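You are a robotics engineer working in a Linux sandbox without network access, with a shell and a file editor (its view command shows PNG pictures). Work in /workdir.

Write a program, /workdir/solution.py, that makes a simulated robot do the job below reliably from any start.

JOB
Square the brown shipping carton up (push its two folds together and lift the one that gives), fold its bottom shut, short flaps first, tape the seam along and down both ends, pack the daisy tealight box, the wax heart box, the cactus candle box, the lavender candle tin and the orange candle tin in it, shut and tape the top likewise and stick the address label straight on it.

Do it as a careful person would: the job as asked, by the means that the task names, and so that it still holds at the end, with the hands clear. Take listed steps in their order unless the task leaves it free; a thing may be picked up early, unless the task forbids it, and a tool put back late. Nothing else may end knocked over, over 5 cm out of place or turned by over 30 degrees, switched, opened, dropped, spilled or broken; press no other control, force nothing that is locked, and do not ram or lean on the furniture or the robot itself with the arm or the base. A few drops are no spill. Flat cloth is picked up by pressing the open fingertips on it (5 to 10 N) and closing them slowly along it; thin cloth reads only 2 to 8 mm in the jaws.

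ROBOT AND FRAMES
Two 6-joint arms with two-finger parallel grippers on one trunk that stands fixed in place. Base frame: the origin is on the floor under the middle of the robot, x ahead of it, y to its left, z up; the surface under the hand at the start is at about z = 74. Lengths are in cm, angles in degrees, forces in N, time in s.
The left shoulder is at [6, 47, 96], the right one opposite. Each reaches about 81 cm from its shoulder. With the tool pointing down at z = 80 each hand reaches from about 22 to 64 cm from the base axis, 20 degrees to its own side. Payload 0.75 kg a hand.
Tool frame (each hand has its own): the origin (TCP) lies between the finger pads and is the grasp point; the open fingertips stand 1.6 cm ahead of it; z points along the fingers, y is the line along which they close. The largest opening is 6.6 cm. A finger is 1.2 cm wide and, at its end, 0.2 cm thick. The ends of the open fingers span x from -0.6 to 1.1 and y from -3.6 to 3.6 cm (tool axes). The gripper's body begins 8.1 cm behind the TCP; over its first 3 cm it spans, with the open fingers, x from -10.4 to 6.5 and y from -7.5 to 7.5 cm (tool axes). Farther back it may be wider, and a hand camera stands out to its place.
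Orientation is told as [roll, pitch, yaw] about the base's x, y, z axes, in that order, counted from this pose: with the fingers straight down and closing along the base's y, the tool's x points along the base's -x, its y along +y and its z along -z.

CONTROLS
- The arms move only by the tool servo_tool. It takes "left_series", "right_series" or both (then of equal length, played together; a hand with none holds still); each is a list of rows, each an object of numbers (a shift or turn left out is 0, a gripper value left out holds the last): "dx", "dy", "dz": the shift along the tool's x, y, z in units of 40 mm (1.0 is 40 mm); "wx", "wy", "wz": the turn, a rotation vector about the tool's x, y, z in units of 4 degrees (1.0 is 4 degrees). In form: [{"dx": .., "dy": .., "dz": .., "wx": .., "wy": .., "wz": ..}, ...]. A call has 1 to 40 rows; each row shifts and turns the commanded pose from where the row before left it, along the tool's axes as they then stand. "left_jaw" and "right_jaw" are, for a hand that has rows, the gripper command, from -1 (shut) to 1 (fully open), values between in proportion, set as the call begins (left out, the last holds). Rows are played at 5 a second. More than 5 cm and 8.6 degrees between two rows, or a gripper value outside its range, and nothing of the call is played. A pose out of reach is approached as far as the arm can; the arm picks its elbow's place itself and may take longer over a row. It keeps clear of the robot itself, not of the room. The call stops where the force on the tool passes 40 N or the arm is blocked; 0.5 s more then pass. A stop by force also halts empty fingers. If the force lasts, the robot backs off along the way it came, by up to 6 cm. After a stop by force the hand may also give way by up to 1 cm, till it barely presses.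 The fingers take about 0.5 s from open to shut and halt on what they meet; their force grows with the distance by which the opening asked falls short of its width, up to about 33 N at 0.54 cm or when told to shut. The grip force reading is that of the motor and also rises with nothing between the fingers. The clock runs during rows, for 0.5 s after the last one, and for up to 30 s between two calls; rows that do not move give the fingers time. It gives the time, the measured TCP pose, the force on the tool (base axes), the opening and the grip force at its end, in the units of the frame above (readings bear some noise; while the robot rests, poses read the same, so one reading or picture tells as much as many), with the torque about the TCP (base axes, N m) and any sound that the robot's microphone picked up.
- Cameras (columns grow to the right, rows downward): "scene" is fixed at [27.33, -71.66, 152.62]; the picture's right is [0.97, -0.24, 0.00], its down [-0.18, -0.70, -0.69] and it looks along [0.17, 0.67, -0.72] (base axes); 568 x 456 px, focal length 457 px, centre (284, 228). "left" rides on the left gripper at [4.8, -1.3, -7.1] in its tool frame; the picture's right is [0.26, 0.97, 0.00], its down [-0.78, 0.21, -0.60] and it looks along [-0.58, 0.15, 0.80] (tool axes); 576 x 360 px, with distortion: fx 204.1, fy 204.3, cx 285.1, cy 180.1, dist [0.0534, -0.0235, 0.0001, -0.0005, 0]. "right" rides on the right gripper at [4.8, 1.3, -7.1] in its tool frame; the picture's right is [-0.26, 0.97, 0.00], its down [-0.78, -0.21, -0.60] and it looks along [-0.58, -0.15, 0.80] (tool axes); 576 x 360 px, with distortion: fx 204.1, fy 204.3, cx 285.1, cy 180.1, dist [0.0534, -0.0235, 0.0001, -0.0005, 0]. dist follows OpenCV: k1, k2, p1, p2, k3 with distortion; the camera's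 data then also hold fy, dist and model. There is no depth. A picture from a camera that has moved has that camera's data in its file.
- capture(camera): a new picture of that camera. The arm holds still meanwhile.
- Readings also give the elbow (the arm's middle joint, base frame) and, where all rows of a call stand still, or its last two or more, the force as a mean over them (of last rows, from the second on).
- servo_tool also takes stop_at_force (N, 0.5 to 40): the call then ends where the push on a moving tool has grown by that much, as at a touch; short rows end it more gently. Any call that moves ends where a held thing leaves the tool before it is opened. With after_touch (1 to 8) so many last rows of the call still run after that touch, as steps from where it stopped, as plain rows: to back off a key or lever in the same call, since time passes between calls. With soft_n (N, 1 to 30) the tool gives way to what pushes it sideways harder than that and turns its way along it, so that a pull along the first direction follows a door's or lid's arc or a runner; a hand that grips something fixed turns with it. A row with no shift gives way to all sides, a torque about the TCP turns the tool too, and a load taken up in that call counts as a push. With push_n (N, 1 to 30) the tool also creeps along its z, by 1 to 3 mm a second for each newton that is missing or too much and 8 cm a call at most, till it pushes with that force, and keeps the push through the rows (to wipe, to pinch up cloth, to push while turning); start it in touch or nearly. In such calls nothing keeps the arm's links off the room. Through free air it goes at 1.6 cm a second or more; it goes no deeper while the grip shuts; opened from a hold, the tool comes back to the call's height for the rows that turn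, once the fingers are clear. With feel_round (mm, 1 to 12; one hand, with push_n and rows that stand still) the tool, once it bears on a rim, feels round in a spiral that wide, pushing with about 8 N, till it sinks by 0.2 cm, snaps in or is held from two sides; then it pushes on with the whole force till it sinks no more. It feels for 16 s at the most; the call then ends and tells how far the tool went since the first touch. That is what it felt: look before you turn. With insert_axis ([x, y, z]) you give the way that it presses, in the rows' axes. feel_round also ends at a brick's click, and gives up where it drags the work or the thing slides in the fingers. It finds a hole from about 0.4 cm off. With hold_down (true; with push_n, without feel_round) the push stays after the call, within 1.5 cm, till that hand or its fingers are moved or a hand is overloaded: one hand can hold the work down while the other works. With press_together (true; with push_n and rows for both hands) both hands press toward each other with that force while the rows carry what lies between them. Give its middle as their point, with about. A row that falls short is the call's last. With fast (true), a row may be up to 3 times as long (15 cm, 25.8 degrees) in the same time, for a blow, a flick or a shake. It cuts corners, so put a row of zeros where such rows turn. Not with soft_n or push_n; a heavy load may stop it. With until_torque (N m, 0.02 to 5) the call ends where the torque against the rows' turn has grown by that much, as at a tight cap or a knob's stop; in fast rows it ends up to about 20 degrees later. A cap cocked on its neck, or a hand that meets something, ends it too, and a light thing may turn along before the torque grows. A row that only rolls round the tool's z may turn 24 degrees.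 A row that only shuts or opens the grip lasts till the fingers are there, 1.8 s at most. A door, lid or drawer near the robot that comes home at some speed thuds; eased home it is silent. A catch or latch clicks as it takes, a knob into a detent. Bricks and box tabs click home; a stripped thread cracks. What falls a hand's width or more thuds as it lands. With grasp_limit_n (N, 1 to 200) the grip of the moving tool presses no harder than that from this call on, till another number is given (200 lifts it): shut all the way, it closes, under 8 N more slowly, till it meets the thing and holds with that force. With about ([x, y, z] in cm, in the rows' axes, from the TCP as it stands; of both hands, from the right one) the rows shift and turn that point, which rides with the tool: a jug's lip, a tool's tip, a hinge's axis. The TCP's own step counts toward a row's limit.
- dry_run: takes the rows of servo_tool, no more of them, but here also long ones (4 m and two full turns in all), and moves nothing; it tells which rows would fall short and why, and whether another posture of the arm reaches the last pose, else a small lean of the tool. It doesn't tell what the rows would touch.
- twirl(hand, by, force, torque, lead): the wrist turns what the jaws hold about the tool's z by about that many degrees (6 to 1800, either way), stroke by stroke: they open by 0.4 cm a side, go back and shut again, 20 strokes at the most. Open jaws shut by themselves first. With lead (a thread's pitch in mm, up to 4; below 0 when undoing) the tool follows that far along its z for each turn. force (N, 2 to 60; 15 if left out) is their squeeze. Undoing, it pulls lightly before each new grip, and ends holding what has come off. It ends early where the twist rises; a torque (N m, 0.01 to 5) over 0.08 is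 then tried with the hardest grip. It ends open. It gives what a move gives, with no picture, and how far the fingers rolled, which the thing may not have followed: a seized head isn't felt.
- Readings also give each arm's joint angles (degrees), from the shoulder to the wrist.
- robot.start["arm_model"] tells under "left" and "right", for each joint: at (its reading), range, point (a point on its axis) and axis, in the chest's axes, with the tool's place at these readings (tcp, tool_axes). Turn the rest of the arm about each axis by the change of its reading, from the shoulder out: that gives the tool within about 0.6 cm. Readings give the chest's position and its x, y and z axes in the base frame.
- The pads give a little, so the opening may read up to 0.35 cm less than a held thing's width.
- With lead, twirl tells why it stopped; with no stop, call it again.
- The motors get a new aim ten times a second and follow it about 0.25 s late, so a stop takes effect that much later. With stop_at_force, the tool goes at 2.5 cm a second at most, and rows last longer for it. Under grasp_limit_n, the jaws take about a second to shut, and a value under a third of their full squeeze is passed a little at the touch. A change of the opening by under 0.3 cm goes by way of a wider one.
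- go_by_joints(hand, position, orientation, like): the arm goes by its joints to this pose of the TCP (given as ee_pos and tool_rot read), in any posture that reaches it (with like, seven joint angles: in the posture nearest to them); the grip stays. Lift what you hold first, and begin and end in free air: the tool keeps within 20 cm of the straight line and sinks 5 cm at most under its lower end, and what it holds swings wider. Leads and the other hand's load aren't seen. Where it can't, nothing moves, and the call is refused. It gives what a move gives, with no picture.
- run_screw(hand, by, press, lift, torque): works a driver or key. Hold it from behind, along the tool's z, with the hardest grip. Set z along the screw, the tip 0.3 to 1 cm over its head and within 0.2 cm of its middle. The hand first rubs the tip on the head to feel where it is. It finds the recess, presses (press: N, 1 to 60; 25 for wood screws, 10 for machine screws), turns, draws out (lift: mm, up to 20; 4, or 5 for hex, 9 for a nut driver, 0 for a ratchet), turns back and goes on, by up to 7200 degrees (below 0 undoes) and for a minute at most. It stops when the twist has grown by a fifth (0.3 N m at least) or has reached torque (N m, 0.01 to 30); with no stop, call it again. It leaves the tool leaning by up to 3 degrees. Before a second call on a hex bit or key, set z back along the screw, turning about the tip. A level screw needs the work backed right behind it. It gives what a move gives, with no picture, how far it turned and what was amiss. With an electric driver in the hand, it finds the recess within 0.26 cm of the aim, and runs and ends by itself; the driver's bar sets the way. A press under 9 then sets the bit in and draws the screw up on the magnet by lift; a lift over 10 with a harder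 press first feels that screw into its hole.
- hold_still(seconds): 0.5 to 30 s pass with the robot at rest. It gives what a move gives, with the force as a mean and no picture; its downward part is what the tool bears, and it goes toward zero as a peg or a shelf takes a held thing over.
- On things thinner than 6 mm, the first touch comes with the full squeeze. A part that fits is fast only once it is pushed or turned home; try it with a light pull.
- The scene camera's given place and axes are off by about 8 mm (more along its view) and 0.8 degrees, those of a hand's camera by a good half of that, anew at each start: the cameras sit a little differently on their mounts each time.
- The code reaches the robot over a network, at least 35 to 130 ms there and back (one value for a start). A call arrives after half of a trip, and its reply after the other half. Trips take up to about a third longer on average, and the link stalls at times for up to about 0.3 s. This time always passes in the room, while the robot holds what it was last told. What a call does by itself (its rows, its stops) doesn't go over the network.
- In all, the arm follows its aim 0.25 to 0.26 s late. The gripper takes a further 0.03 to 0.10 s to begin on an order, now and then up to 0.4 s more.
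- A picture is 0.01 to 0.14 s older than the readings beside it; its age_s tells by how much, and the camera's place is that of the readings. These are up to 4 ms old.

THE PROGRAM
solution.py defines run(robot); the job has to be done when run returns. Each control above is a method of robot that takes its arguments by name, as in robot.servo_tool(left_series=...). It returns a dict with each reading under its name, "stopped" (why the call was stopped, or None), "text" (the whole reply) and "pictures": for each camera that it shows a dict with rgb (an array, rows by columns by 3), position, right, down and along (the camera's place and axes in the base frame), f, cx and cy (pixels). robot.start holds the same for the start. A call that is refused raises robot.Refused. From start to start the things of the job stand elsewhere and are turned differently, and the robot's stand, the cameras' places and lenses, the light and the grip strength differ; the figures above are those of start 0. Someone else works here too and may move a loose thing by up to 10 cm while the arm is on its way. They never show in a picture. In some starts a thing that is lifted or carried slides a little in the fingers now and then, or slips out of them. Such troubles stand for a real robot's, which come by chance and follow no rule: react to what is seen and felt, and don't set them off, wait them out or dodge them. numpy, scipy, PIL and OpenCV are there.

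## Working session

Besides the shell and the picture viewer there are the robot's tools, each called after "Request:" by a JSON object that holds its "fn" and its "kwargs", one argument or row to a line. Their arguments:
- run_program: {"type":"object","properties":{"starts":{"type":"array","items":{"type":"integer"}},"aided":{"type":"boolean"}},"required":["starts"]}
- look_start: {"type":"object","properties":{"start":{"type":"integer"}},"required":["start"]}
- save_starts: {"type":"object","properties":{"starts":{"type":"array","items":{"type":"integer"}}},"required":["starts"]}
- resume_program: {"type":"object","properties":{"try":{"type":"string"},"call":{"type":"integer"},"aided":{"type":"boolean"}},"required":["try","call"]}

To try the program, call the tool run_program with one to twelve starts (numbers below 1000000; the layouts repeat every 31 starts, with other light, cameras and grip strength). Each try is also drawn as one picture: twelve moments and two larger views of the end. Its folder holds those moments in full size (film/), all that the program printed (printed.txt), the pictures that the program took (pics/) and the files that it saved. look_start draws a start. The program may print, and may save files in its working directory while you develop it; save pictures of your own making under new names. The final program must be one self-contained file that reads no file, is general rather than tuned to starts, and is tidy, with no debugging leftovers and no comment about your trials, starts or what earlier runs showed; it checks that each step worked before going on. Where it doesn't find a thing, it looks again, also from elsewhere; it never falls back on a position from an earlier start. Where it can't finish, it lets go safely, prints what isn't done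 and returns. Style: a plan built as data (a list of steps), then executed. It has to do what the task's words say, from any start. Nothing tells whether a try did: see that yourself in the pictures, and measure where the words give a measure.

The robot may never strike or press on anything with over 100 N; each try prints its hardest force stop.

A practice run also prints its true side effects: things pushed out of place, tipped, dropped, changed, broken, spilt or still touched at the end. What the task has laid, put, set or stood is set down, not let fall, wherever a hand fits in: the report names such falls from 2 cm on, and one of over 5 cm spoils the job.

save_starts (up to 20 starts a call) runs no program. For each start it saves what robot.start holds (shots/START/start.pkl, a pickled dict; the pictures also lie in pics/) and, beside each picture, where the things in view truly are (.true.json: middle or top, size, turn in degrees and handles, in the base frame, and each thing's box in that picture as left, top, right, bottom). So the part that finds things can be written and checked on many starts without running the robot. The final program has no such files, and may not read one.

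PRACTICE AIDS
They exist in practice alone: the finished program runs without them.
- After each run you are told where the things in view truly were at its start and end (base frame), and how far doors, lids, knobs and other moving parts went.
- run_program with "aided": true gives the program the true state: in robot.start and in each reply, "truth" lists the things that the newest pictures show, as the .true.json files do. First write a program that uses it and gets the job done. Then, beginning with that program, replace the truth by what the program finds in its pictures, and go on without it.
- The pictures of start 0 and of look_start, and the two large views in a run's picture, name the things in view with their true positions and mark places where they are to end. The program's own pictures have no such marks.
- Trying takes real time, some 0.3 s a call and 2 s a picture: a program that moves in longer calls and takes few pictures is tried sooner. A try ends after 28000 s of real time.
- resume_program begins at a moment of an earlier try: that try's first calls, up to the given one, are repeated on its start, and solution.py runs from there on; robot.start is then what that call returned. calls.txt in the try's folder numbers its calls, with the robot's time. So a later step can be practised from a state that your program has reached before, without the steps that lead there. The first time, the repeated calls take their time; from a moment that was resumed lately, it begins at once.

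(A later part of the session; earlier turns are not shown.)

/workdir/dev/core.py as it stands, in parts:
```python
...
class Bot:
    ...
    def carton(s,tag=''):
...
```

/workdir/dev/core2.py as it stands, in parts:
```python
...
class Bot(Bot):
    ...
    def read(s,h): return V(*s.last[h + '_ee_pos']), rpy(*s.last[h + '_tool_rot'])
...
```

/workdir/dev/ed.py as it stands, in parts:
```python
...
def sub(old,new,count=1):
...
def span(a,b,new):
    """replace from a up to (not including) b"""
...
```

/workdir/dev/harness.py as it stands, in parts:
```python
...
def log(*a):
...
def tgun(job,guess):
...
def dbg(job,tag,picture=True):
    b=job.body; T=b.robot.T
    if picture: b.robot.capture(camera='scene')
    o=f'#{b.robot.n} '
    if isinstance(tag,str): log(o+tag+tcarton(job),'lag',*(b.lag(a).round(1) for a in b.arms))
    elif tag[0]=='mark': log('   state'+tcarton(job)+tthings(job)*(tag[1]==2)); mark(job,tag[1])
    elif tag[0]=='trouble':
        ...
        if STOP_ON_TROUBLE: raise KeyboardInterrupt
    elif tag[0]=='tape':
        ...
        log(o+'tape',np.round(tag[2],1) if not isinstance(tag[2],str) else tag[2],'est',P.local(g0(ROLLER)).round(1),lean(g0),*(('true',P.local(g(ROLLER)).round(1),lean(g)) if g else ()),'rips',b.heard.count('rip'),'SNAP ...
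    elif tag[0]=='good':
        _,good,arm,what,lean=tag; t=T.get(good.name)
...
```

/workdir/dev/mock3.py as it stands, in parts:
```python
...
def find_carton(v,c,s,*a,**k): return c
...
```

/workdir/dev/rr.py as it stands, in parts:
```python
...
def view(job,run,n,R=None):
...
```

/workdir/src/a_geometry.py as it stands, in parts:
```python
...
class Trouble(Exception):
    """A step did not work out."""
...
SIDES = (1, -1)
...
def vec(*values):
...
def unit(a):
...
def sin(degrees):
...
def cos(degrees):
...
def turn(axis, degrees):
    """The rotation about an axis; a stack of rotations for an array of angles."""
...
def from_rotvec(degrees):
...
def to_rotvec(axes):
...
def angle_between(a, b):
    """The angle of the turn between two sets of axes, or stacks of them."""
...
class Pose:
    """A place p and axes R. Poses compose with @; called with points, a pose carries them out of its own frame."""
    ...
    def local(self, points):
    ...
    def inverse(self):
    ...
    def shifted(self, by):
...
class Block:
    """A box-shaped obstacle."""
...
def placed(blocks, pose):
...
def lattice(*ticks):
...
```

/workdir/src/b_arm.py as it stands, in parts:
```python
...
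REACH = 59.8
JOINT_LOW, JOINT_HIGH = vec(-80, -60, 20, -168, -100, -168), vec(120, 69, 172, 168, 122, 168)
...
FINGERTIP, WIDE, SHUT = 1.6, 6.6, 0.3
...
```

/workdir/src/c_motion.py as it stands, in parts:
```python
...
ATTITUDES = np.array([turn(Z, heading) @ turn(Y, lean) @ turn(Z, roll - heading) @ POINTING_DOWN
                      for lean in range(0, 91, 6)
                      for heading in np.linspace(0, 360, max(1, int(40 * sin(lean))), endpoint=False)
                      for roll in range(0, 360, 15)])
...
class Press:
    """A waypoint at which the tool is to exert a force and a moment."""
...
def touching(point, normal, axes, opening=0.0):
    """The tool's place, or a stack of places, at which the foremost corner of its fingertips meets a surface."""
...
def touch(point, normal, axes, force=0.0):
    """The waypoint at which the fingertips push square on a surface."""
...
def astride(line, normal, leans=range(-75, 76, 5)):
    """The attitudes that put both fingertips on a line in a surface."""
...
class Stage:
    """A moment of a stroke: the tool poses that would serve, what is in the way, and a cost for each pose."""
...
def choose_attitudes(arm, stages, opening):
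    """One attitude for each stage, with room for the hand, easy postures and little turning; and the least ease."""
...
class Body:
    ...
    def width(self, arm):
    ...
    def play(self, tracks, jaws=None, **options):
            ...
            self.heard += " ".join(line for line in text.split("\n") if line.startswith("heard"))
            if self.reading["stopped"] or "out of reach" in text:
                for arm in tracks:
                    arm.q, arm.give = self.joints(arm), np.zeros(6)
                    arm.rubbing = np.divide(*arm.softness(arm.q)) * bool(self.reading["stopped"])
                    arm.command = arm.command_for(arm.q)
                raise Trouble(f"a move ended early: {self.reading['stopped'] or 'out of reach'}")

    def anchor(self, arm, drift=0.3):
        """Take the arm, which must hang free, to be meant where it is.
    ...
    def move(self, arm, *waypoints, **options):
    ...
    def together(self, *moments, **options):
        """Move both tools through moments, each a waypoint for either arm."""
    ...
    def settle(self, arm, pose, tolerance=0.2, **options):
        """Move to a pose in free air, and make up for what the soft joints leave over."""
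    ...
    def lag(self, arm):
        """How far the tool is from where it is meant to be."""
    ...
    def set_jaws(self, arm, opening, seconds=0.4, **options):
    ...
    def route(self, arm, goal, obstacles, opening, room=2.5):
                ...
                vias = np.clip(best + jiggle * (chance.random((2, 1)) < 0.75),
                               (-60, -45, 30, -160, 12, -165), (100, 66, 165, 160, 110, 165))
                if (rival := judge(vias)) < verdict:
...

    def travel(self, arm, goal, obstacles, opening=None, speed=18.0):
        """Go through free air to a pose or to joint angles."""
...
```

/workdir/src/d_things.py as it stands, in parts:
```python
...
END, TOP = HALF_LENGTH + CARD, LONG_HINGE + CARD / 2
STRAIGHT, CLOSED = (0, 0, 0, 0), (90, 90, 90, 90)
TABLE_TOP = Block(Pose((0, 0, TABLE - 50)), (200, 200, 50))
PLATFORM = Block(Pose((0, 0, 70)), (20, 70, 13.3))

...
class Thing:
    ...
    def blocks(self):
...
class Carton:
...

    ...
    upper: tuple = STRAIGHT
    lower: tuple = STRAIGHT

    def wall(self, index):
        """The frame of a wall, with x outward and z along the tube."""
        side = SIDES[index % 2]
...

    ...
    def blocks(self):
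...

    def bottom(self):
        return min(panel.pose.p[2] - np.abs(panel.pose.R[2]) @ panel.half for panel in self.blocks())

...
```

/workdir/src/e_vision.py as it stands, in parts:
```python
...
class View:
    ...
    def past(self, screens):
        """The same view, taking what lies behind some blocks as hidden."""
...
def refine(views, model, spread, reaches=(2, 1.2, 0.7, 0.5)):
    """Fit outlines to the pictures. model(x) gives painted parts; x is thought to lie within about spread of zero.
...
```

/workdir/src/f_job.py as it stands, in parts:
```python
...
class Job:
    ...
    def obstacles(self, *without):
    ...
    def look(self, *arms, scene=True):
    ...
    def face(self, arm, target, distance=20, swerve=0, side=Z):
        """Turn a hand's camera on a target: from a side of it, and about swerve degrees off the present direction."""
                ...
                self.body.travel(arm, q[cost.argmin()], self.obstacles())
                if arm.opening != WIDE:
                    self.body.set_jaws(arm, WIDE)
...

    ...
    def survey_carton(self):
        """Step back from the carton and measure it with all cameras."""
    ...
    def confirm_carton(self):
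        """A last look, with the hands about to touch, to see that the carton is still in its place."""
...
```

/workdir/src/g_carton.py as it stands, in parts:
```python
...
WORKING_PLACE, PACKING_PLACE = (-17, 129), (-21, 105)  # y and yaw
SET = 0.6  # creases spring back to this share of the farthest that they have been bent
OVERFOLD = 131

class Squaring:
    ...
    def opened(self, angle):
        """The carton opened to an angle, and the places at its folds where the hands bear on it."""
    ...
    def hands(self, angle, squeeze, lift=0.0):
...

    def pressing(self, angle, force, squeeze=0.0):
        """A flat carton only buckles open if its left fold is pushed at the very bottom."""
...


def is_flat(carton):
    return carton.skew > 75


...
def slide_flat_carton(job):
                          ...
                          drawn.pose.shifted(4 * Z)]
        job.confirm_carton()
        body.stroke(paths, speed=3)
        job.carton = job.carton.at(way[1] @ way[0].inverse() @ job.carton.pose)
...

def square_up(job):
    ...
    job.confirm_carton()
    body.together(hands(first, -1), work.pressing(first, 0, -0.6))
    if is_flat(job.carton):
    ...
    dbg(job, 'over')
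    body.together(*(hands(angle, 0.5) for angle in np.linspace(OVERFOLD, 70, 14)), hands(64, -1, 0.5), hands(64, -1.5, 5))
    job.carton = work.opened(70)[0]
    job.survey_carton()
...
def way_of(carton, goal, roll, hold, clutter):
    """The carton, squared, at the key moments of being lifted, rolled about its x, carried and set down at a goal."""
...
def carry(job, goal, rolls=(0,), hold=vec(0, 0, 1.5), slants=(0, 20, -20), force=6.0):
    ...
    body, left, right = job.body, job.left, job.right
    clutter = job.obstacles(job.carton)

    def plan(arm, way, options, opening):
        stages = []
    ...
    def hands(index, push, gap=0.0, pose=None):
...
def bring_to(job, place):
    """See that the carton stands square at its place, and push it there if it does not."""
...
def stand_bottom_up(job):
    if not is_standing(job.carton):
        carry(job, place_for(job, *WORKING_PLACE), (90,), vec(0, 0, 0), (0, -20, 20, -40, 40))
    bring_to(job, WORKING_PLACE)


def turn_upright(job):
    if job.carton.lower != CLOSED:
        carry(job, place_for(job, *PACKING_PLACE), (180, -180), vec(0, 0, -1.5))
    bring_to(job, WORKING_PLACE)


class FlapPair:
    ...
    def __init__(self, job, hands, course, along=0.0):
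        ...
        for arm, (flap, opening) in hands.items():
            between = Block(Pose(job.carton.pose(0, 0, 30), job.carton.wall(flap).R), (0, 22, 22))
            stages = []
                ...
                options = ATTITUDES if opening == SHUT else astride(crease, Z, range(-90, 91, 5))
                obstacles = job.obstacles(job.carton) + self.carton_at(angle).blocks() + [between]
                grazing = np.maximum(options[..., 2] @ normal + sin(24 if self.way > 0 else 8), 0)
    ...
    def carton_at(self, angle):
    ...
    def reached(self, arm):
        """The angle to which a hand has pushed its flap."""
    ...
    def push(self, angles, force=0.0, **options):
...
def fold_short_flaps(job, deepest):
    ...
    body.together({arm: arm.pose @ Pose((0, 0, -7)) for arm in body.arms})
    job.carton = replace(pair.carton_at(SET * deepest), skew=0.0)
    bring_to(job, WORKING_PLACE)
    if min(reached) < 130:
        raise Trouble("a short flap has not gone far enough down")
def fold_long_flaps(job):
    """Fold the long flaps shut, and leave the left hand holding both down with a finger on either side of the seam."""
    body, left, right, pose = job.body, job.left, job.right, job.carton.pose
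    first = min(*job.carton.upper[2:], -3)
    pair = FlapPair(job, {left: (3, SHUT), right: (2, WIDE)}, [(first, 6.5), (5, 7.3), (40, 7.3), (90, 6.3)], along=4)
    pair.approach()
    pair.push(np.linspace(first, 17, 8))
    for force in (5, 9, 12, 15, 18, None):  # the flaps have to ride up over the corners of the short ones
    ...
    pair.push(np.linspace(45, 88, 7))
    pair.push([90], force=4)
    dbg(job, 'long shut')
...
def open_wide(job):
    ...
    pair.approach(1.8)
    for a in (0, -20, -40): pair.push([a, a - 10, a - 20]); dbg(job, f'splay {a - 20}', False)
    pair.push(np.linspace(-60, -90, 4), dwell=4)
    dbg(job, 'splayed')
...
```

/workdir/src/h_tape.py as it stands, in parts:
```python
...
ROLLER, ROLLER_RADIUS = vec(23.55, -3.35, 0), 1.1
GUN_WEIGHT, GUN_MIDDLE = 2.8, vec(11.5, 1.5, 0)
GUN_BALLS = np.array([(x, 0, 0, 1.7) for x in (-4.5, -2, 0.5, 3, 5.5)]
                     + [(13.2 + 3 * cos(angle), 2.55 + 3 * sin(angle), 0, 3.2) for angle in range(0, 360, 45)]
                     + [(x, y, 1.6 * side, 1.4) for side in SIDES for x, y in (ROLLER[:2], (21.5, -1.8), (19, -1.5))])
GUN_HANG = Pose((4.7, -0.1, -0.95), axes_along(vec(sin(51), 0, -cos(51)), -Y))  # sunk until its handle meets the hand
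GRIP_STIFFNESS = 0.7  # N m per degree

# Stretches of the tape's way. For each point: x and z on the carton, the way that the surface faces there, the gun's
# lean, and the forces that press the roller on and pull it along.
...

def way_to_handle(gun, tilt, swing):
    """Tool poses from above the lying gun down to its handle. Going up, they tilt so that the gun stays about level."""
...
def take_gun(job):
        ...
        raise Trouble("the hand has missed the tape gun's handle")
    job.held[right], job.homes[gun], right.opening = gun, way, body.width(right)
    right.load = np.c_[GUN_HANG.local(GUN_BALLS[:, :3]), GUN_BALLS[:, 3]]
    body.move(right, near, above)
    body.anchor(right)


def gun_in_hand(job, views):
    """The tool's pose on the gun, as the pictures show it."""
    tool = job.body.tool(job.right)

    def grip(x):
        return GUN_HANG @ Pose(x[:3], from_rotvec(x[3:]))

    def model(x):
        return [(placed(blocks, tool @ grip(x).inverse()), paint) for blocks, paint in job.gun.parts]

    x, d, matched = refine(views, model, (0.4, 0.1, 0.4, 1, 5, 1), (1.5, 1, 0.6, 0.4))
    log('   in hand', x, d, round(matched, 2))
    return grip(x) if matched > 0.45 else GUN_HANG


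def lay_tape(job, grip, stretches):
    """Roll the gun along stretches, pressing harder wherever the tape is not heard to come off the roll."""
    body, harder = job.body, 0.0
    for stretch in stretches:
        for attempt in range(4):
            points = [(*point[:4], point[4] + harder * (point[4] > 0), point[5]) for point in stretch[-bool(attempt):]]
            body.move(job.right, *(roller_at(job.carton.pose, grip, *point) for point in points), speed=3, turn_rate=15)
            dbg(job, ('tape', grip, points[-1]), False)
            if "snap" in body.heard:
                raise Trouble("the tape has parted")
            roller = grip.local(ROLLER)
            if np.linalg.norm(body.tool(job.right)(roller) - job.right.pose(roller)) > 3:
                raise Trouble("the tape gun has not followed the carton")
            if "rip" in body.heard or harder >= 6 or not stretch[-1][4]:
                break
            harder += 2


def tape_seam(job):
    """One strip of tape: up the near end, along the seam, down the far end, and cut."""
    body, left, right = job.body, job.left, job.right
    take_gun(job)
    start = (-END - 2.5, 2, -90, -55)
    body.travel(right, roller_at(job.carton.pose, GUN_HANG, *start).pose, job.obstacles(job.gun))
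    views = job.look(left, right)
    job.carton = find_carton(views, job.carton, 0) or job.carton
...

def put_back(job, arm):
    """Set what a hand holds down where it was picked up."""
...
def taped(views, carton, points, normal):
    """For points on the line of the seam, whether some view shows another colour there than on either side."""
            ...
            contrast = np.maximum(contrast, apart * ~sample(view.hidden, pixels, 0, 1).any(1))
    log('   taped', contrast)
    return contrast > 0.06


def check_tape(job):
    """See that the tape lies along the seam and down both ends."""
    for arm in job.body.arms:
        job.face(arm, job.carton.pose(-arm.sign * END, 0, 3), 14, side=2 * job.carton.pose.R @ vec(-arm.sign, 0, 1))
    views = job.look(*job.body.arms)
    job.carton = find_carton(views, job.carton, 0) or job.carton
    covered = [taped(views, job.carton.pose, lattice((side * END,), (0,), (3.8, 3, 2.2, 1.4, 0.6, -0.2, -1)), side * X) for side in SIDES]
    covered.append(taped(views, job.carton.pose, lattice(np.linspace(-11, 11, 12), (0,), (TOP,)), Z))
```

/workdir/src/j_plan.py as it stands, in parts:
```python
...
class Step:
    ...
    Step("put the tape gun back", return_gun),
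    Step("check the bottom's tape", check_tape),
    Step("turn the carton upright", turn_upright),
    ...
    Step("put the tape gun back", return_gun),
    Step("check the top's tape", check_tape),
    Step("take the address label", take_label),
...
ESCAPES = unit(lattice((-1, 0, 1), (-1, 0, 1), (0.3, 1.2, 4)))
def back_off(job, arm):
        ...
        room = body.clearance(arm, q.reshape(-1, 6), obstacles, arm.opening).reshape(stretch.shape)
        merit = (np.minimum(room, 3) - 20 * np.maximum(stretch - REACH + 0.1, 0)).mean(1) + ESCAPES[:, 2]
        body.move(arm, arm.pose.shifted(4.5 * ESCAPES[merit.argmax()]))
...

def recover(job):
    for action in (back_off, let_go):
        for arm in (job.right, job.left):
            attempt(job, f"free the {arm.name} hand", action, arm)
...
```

View /workdir/tmp/a.png

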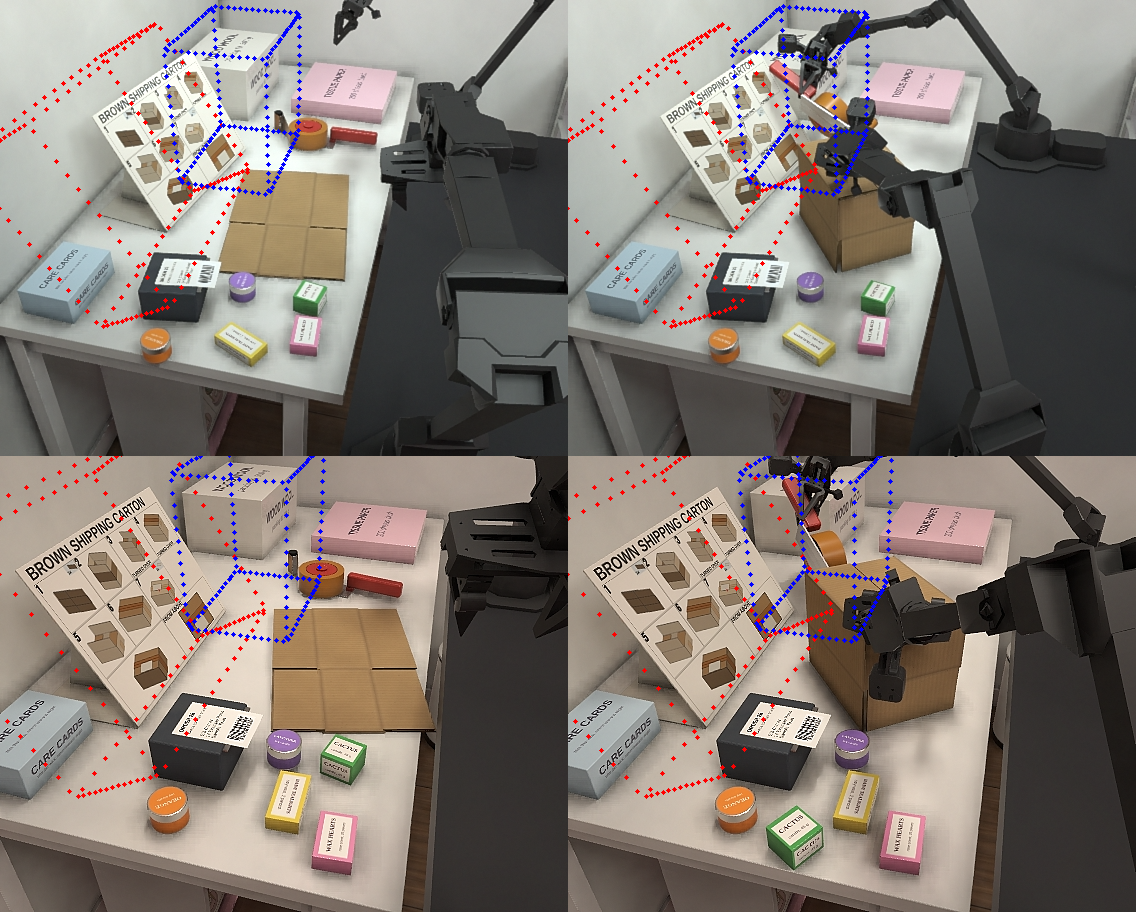

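```bash
cd /workdir && python3 - <<'E'
exec(open('/workdir/dev/ed.py').read())
# ---- tape
span("# Stretches of the tape's way.","def way_to_handle",'''GUN_CANT = 3.5        # sideways, so that the push on the roller keeps the handle against the hand

# The tape's way. For each point: x and z on the carton, the way that the surface faces there, the gun's lean, and the
# forces that press the roller on and pull it along.
BEFORE_THE_FIRST_END = (-END - 2.5, 2.2, -90, -55)
ON_THE_FIRST_END = (-END, 0.7, -90, -58, 4, 0)
UP_THE_FIRST_END = [(-END, 2, -90, -60, 4, 2), (-END, 4.3, -90, -58, 4, 1.5), (-END, TOP + 1.2, -90, -50, 3, 2),
                    (-11.8, TOP + 0.3, 0, -36, 0, 2.5), (-11.6, TOP, 0, -22, 7, 2)]
ALONG_THE_SEAM = [(x, TOP, 0, -15, 9, 0.7) for x in (-8.6, -5.3, -2, 1.2, 4.4, 7.6, 10.6)]
ROUND_THE_SECOND_END = [(11.2, TOP, 0, 0, 6, 0.7), (11.6, TOP, 0, 30, 3, 0.7), (END + 0.3, TOP, 45, 44, 0, 1),
                        (END + 0.4, 3.8, 90, 57, 0, 0), (END + 0.3, 2.6, 90, 66, 0, 0)]
ON_THE_SECOND_END = (END, 2.6, 90, 66, 5, 0)
DOWN_THE_SECOND_END = [(END, 0, 90, 65, 6.5, 0.7)]
CUTTING_LEANS = (-40, -48, -52, -56, -60)


def roller_at(carton, grip, x, z, facing, lean, push=0.0, pull=0.0):
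    """The waypoint at which the gun's roller bears on the carton."""
    outward, onward = carton.R @ turn(Y, facing)[:, 2], carton.R @ turn(Y, facing)[:, 0]
    axes = carton.R @ turn(Y, lean) @ turn(X, -GUN_CANT) @ np.c_[-Z, -X, Y]
    gun = Pose(carton(x, -0.7, z) + ROLLER_RADIUS * outward - axes @ ROLLER, axes)
    tool, force = gun @ grip, pull * onward - push * outward
    moment = np.cross(gun(ROLLER) - tool.p, force) / 100
    return Press(Pose(tool.p, turn(axes[:, 2], moment @ axes[:, 2] / GRIP_STIFFNESS) @ tool.R), force + GUN_WEIGHT * Z,
                 moment + np.cross(gun(GUN_MIDDLE) - tool.p, GUN_WEIGHT * Z) / 100)


''')
sub('''    body.move(right, near, above)
    body.anchor(right)
''','''    body.move(right, near, above)
    body.anchor(right)
''')
span("def gun_in_hand","def put_back",'''def gun_in_hand(job, views):
    """The tool's pose on the gun, if the pictures show it hanging as it should."""
    tool = job.body.tool(job.right)

    def grip(x):
        return GUN_HANG @ Pose(x[:3], from_rotvec(x[3:]))

    def model(x):
        return [(placed(blocks, tool @ grip(x).inverse()), paint) for blocks, paint in job.gun.parts]

    x, d, matched = refine([view.past(job.carton.blocks()) for view in views], model, (0.4, 0.1, 0.4, 1, 5, 1),
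                           (1.5, 1, 0.6, 0.4))
    log('   in hand', x, d, round(matched, 2))
    return grip(x) if matched > 0.38 and abs(x[4]) < 7 else None


def bring_gun_up(job):
    """Bring the gun before the carton's first end, and let it sink home in the hand if it has not; returns the grip."""
    body, right = job.body, job.right
    body.travel(right, roller_at(job.carton.pose, GUN_HANG, *BEFORE_THE_FIRST_END).pose, job.obstacles())
    views = job.look(job.left, right)
    job.carton = find_carton(views, job.carton, 0) or job.carton
    if grip := gun_in_hand(job, views):
        return grip
    raise Trouble("the tape gun sits askew in the hand")


class Strip:
    """A strip of tape that is being laid. Tape that comes off the roll is heard to rip, about every 2.6 cm."""

    def __init__(self, job, grip):
        self.job, self.grip, self.point, self.harder = job, grip, BEFORE_THE_FIRST_END, 0.0

    def roll(self, *points):
        """Tells whether tape has come off the roll on the way."""
        body, right, roller = self.job.body, self.job.right, self.grip.local(ROLLER)
        self.point = points[-1]
        body.move(right, *(roller_at(self.job.carton.pose, self.grip, *place, push + self.harder * (push > 3), pull)
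                           for *place, push, pull in points), speed=3, turn_rate=15)
        dbg(self.job, ('tape', self.grip, (*self.point, self.harder)), False)
        if "snap" in body.heard:
            raise Trouble("the tape has parted")
        if np.linalg.norm(body.tool(right)(roller) - right.pose(roller)) > 3.2:
            raise Trouble("the tape gun has not followed the carton")
        return "rip" in body.heard

    def land(self, point):
        for self.harder in (0, 1.3, 2.6, 4):
            if self.roll(point):
                return True
        return False

    def run(self, points):
        silent = 0
        for point in points:
            silent = 0 if self.roll(point) else silent + 1
            self.harder = min(self.harder + 1.5 * silent, 3)
            if silent == 3:
                raise Trouble("the tape does not take on the seam")

    def cut(self):
        """Tip the gun back until its blade parts the tape."""
        body, (x, z, facing, *_) = self.job.body, self.point
        for lean in CUTTING_LEANS:
            point = (x, z, facing, facing + lean, 4.5 + self.harder / 2, 1)
            body.move(self.job.right, roller_at(self.job.carton.pose, self.grip, *point), speed=3, turn_rate=15)
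            dbg(self.job, ('tape', self.grip, point), False)
            if "snap" in body.heard:
                return

    def finish(self):
        """Cut the tape, wherever the gun is, and lift the gun clear of the carton."""
        body, (x, z, facing, *_) = self.job.body, self.point
        if facing >= 0 and "snap" not in body.heard:
            self.cut()
        out = x + 2 * sin(facing)
        way = [(out, z + 0.5 + 2 * cos(facing), facing, max(facing - 52, -55)), (out, 9, facing, 20 * sin(facing))]
        body.move(self.job.right, *(roller_at(self.job.carton.pose, self.grip, *point) for point in way))
        body.anchor(self.job.right)


def hold_beside_seam(job):
    """Shift the left hand out of the gun's way, to hold the carton down beside the seam."""
    body, left, pose = job.body, job.left, job.carton.pose
    gun_lane = Block(pose @ Pose((10, 6, 30)), (40, 10, 24))
    spot = pose(4, -6.3, TOP)
    ease, q = body.ease(left, touching(spot + 1.5 * Z, Z, ATTITUDES), ATTITUDES, job.obstacles() + [gun_lane], SHUT)
    axes = ATTITUDES[(np.minimum(ease, 1) - np.abs(q - left.q).max(1) / 150).argmax()]
    log('   beside', ease.max().round(1), angle_between(axes, left.pose.R).round())
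    body.move(left, left.pose.shifted(2.5 * Z))
    body.anchor(left)
    body.set_jaws(left, SHUT)
    body.settle(left, touch(spot + 1.5 * Z, Z, axes).pose, 0.4)
    body.move(left, touch(spot, Z, axes), touch(spot, Z, axes, 13), speed=2)


def tape_seam(job):
    """One strip of tape: up the first end, along the seam, down the second end, and cut."""
    take_gun(job)
    strip = Strip(job, bring_gun_up(job))
    try:
        job.body.settle(job.right, roller_at(job.carton.pose, strip.grip, -END - 1.5, *ON_THE_FIRST_END[1:4]).pose, 0.3)
        dbg(job, ('tape', strip.grip, 'ready'))
        if not strip.land(ON_THE_FIRST_END):
            raise Trouble("the tape does not take on the end wall")
        strip.roll(*UP_THE_FIRST_END)
        strip.harder = 0
        strip.run(ALONG_THE_SEAM[:3])
        hold_beside_seam(job)
        strip.run(ALONG_THE_SEAM[3:])
        strip.roll(*ROUND_THE_SECOND_END)
        strip.land(ON_THE_SECOND_END)
        strip.roll(*DOWN_THE_SECOND_END)
        dbg(job, 'far wall')
    finally:
        strip.finish()
        job.body.move(job.left, job.left.pose.shifted(8 * Z))
        job.body.anchor(job.left)


''')
span("def check_tape",None,'''def check_tape(job):
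    """See that the tape lies along the seam and down both ends."""
    for swerve in (0, 50):
        for arm in job.body.arms:
            job.face(arm, job.carton.pose(-arm.sign * END, 0, 3), 14, swerve, 2 * job.carton.pose.R @ vec(-arm.sign, 0, 1))
        views = job.look(*job.body.arms)
        job.carton = find_carton(views, job.carton, 0) or job.carton
        lines = [(lattice((side * END,), (0,), (3.8, 3, 2.2, 1.4)), side * X) for side in SIDES]
        lines += [(lattice(side * np.linspace(1, 11, 6), (0,), (TOP,)), Z) for side in SIDES]
        if all([taped(views, job.carton.pose, *line).mean() > 0.7 for line in lines]):
            return
    raise Trouble("the tape does not lie all along the seam and down both ends")


''')
sub("    log('   taped', contrast)\n","    log('   taped', contrast) if contrast.min() < 0.1 else None\n")
# ---- motion
sub('''            if self.reading["stopped"] or "out of reach" in text:
                for arm in tracks:
''','''            if self.reading["stopped"] or "out of reach" in text:
                missed = max(np.linalg.norm(self.lag(arm)) for arm in tracks)
                for arm in tracks:
''')
sub('''                raise Trouble(f"a move ended early: {self.reading['stopped'] or 'out of reach'}")
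''','''                if self.reading["stopped"] or missed > 1.5:
                    raise Trouble(f"a move ended early: {self.reading['stopped'] or 'out of reach'}")
                return
''')
sub("(-60, -45, 30, -160, 12, -165)","(-60, -45, 38, -160, 12, -165)")
sub('''                if arm.opening != WIDE:''','''                if arm.opening != WIDE and not len(arm.load):''')
# ---- squaring
span("    def pressing(self, angle","def is_flat",'''    def pressing(self, angle, force):
        """A flat carton only buckles open if its left fold is stopped at the very bottom.

        So the left fingertips stand on the table, braced at the soft waist, and the right hand pushes the carton up to them.
        """
        left, right = self.hands(angle, -1)[self.left], self.hands(angle, 0.8 if force else -1)[self.right]
        sideways = unit(np.cross(Z, left.p - self.left.shoulder))
        return {self.left: Press(left, -force * (self.along @ sideways) * sideways - 4 * Z),
                self.right: Press(right, force * self.along)}


''')
sub("work.pressing(first, 0, -0.6))","work.pressing(first, 0))")
sub("np.linspace(OVERFOLD, 70, 14)), hands(64, -1, 0.5), hands(64, -1.5, 5))","np.linspace(OVERFOLD, 90, 10)), hands(84, -1, 0.5), hands(84, -2, 5))")
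sub("work.opened(70)[0]","work.opened(84)[0]")
# ---- long flaps
span("    pair.push(np.linspace(first, 17, 8))","    pair.push([90], force=4)",'''    pair.push(np.linspace(first, 45, 12), force=3)
    for force in (6, 10, None):  # the flaps may have to ride up over the corners of the short ones
        angle = np.mean([pair.reached(arm) for arm in body.arms])
        dbg(job, f'long before {force}: {angle:.0f}', False)
        if angle > 33:
            break
        if force is None:
            raise Trouble("the long flaps jam on the short ones")
        pair.push([angle + 10], force, dwell=1.6)
    pair.push(np.linspace(50, 88, 7), force=2)
''')
sub("between = Block(Pose(job.carton.pose(0, 0, 30), job.carton.wall(flap).R), (0, 22, 22))",
    "between = [Block(Pose(job.carton.pose(0, 0, z), job.carton.wall(flap).R), (half, 22, 22))\n                       for z, half in ((30, 0), (36, 0.8))]")
sub("self.carton_at(angle).blocks() + [between]","self.carton_at(angle).blocks() + between")
sub('''    job.carton = replace(pair.carton_at(SET * deepest), skew=0.0)
    bring_to(job, WORKING_PLACE)
''','''    job.carton = replace(pair.carton_at(SET * deepest), skew=0.0)
''')
sub('''(0, -20, 20, -40, 40))
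    bring_to(job, WORKING_PLACE)
''','''(0, -20, 20, -40, 40))
    job.survey_carton()
''')
sub('''(180, -180), vec(0, 0, -1.5))
    bring_to(job, WORKING_PLACE)
''','''(180, -180), vec(0, 0, -1.5))
    job.survey_carton()
''')
E
grep -n "survey_carton" src/*.py | cut -c1-100
```

```text
src/f_job.py:114:    def survey_carton(self):
src/g_carton.py:91:        job.survey_carton()
src/g_carton.py:113:    job.survey_carton()
src/g_carton.py:139:    job.survey_carton()
src/g_carton.py:221:        job.survey_carton()
src/g_carton.py:232:    job.survey_carton()
src/g_carton.py:238:    job.survey_carton()
src/i_goods.py:207:    views = job.screened(job.survey_carton(), good)
src/j_plan.py:75:        job.survey_carton()
```

```bash
cd /workdir && python3 - <<'E'
exec(open('/workdir/dev/ed.py').read())
sub('''(0, -20, 20, -40, 40))
    job.survey_carton()
''','''(0, -20, 20, -40, 40))
    bring_to(job, WORKING_PLACE)
''')
sub('''(180, -180), vec(0, 0, -1.5))
    job.survey_carton()
''','''(180, -180), vec(0, 0, -1.5))
    bring_to(job, WORKING_PLACE)
''')
sub('''either side of the seam."""
    body, left''','''either side of the seam."""
    bring_to(job, WORKING_PLACE)
    body, left''')
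sub('''    lower: tuple = STRAIGHT

''','''    lower: tuple = STRAIGHT
    taped: bool = False

''')
sub('''    def bottom(self):''','''    def released(self):
        """The same carton once no hand holds its long flaps down."""
        return self if self.taped else replace(self, upper=(*self.upper[:2], *np.minimum(self.upper[2:], SET * 90)))

    def bottom(self):''')
sub("SET = 0.6  # creases spring back to this share of the farthest that they have been bent\n","")
sub("STRAIGHT, CLOSED = (0, 0, 0, 0), (90, 90, 90, 90)\n","STRAIGHT, CLOSED = (0, 0, 0, 0), (90, 90, 90, 90)\nSET = 0.6  # creases spring back to this share of the farthest that they have been bent\n")
sub('''down both ends."""
    for swerve in (0, 50):''','''down both ends."""
    job.carton = replace(job.carton, upper=CLOSED)
    for swerve in (0, 50):''')
sub('''for line in lines]):
            return''','''for line in lines]):
            job.carton = replace(job.carton, taped=True)
            return''')
sub('''def recover(job):
''','''def recover(job):
    job.carton = job.carton and job.carton.released()
''')
span("    def plan(arm, way, options, opening):","    job.confirm_carton()\n    body.together(hands(0, 0)",'''    standoff = 1.8 + 3 * abs(sin(job.carton.skew))

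    def plan(arm, way, options, opening):
        stages = []
        for key, gap in zip((way[0], *way), (standoff, *np.zeros(len(way)))):
            attitudes = options(key.pose.R)
            places = touching(key.pose(hold - arm.sign * (END + gap) * X), -arm.sign * key.pose.R[:, 0], attitudes)
            stages.append(Stage(places, attitudes, clutter + key.blocks()))
        (ready, *attitudes), ease = choose_attitudes(arm, stages, opening)
        return Pose(touching(way[0].pose(hold - arm.sign * (END + standoff) * X), -arm.sign * way[0].pose.R[:, 0], ready),
                    ready), attitudes, ease

    plans = []
    for way in (way_of(job.carton, goal, roll, hold, clutter) for roll in rolls):
        for line in turn(X, slants)[..., 1]:
            plans.append((way, *plan(right, way, lambda axes: astride(axes @ line, -axes[:, 0]), WIDE)))
    way, right_ready, steering, _ = max(plans, key=lambda option: min(round(option[3], 1), 1.1))
    left_ready, pivoting, e = plan(left, way, lambda axes: ATTITUDES[ATTITUDES[..., 2] @ axes[:, 0] < -0.5], SHUT)
    log('   carry', goal.p[:2], [round(float(p[3]), 1) for p in plans], round(e, 1))

    def hands(index, push, gap=0.0):
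        pose = way[index].pose
        return {arm: touch(pose(hold - arm.sign * (END + gap) * X), -arm.sign * pose.R[:, 0], attitudes[index], push)
                for arm, attitudes in ((left, pivoting), (right, steering))}

    body.travel(right, right_ready, job.obstacles(), WIDE)
    body.travel(left, left_ready, job.obstacles(), SHUT)
''')
sub('''    clutter = job.obstacles(job.carton)

    standoff =''','''    clutter = job.obstacles(job.carton)
    standoff =''')
sub('''Step("check the bottom's tape", check_tape)''','''Step("check the bottom's tape", check_tape, back=3)''')
sub('''Step("check the top's tape", check_tape)''','''Step("check the top's tape", check_tape, back=3)''')
sub('''    job.held[right], job.homes[gun], right.opening = gun, way, body.width(right)
    right.load = np.c_[GUN_HANG.local(GUN_BALLS[:, :3]), GUN_BALLS[:, 3]]
    body.move(right, near, above)
''','''    job.held[right], job.homes[gun] = gun, way
    right.load = np.c_[GUN_HANG.local(GUN_BALLS[:, :3]), GUN_BALLS[:, 3]]
    body.move(right, near, above)
    dbg(job, ('hang',), False)
    for limit in (14, 200):  # a light grip lets the gun sink until its handle rests against the hand
        body.set_jaws(right, 0, 1, grasp_limit_n=limit)
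        dbg(job, ('hang',), False)
    right.opening = body.width(right)
''')
sub('''"""Bring the gun before the carton's first end, and let it sink home in the hand if it has not; returns the grip."""''','''"""Bring the gun before the carton's first end; returns the tool's pose on it."""''')
sub('''    for a in (0, -20, -40): pair.push([a, a - 10, a - 20]); dbg(job, f'splay {a - 20}', False)
    pair.push(np.linspace(-60, -90, 4), dwell=4)''','''    pair.push(np.linspace(0, -90, 10), dwell=4)''')
sub('''        merit = (np.minimum(room, 3) - 20 * np.maximum(stretch - REACH + 0.1, 0)).mean(1) + ESCAPES[:, 2]''',
'''        beyond = (stretch > REACH - 0.1) | ((q < JOINT_LOW) | (q > JOINT_HIGH)).any(-1)
        merit = (np.minimum(room, 3) - 20 * beyond).mean(1) + ESCAPES[:, 2]''')
sub('''    elif tag[0]=='good':''','''    elif tag[0]=='hang':
        tool=b.tool(job.right); g=tgun(job,tool@GUN_HANG.inverse())
        if g: d=GUN_HANG.inverse()@g.inverse()@tool; log(o+'hang',d.p.round(1),to_rotvec(d.R).round(),b.reading['right_finger_force'])
    elif tag[0]=='good':''')
E
(python3 dev/mock3.py 3 8 9 18 & python3 dev/mock3.py 3 26 29 > /tmp/m2.txt; wait; cat /tmp/m2.txt) 2>&1 | cut -c1-170; dev/b STOP_ON_TROUBLE=0 UNTIL=11 TRIES=2
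```

```text
## 9 edge 23.5 carton [ 44. -32.] 106
3 squaring place 0.9 [-3 0] 0; slide 1.2; slide 1.5; squaring place 0.0 [0 0] 0 
4 ease 0.56 
5 carry [ 40 -17] [1.1, 1.3, 1.3, 1.5, 0.3] 1.5 
7 straddle 1.0 1.5 50.0 
8 gun tilt [35 0] 0.8; beside 1.7 13.0 
done t 292.0 calls 92
## 18 edge 17.25 carton [ 41. -21.] 98
3 squaring place 0.0 [0 0] 0 
4 ease 0.96 
5 carry [ 40 -17] [1.1, 1.5, 1.3, 1.5, -0.2] 1.5 
7 straddle 1.0 1.5 50.0 
8 gun tilt [10 0] 0.8; beside 1.7 13.0 
done t 256.6 calls 76
## 29 edge 32.75 carton [ 46. -22.] 107
3 squaring place 0.0 [0 0] 0 
4 ease 1.2 
5 carry [ 41.75 -17 ] [1.1, 1.5, 0.6, 1.5, 0.2] 1.5 
7 straddle 1.1 1.5 35.0 
8 gun tilt [35 5] 0.7; beside 1.7 21.0 
11 carry [ 41.75 -21 ] [1.0, 0.4, 1.2, 1.5, 1.0, 1.2] 1.5; carry [ 41.75 -17 ] [1.5, 1.3, 1.5] 1.5 
12 splay 0.1; carry [ 41.75 -21 ] [1.5, 1.2, 1.5] 1.5 
13 spot [37.75 1 75.2 ] 15 1.4 1.4; grasp left daisy [51 18] 1.5 0; grasp right daisy [38 1] 1.4 17; shove 1.3 
14 spot [37.75 4 75.3 ] 15 1.4 1.4; grasp left wax he [36 12] 1.5 0; grasp right wax he [38 4] 1.4 17; shove 1.5 
15 spot [39.25 5.5 76 ] 315 1.5 1.5; grasp left cactus [46 9] 1.4 0; grasp right cactus [39 6] 1.5 18 
16 spot [40.75 2.5 75.9 ] 315 1.5 1.5; grasp left lavend [53 9] 1.5 20; grasp right lavend [41 2] 1.5 18 
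17 spot [40.75 2.5 75.9 ] 330 1.4 1.5; grasp left orange [64 20] 1.5 30; grasp right orange [41 2] 1.5 14 
18 carry [ 41.75 -17 ] [1.5, 1.3, 1.5] 1.5 
20 straddle 0.7 1.3 29.0 
21 gun tilt [35 5] 0.7; beside 1.7 11.0 
done t 1049.4 calls 346
```

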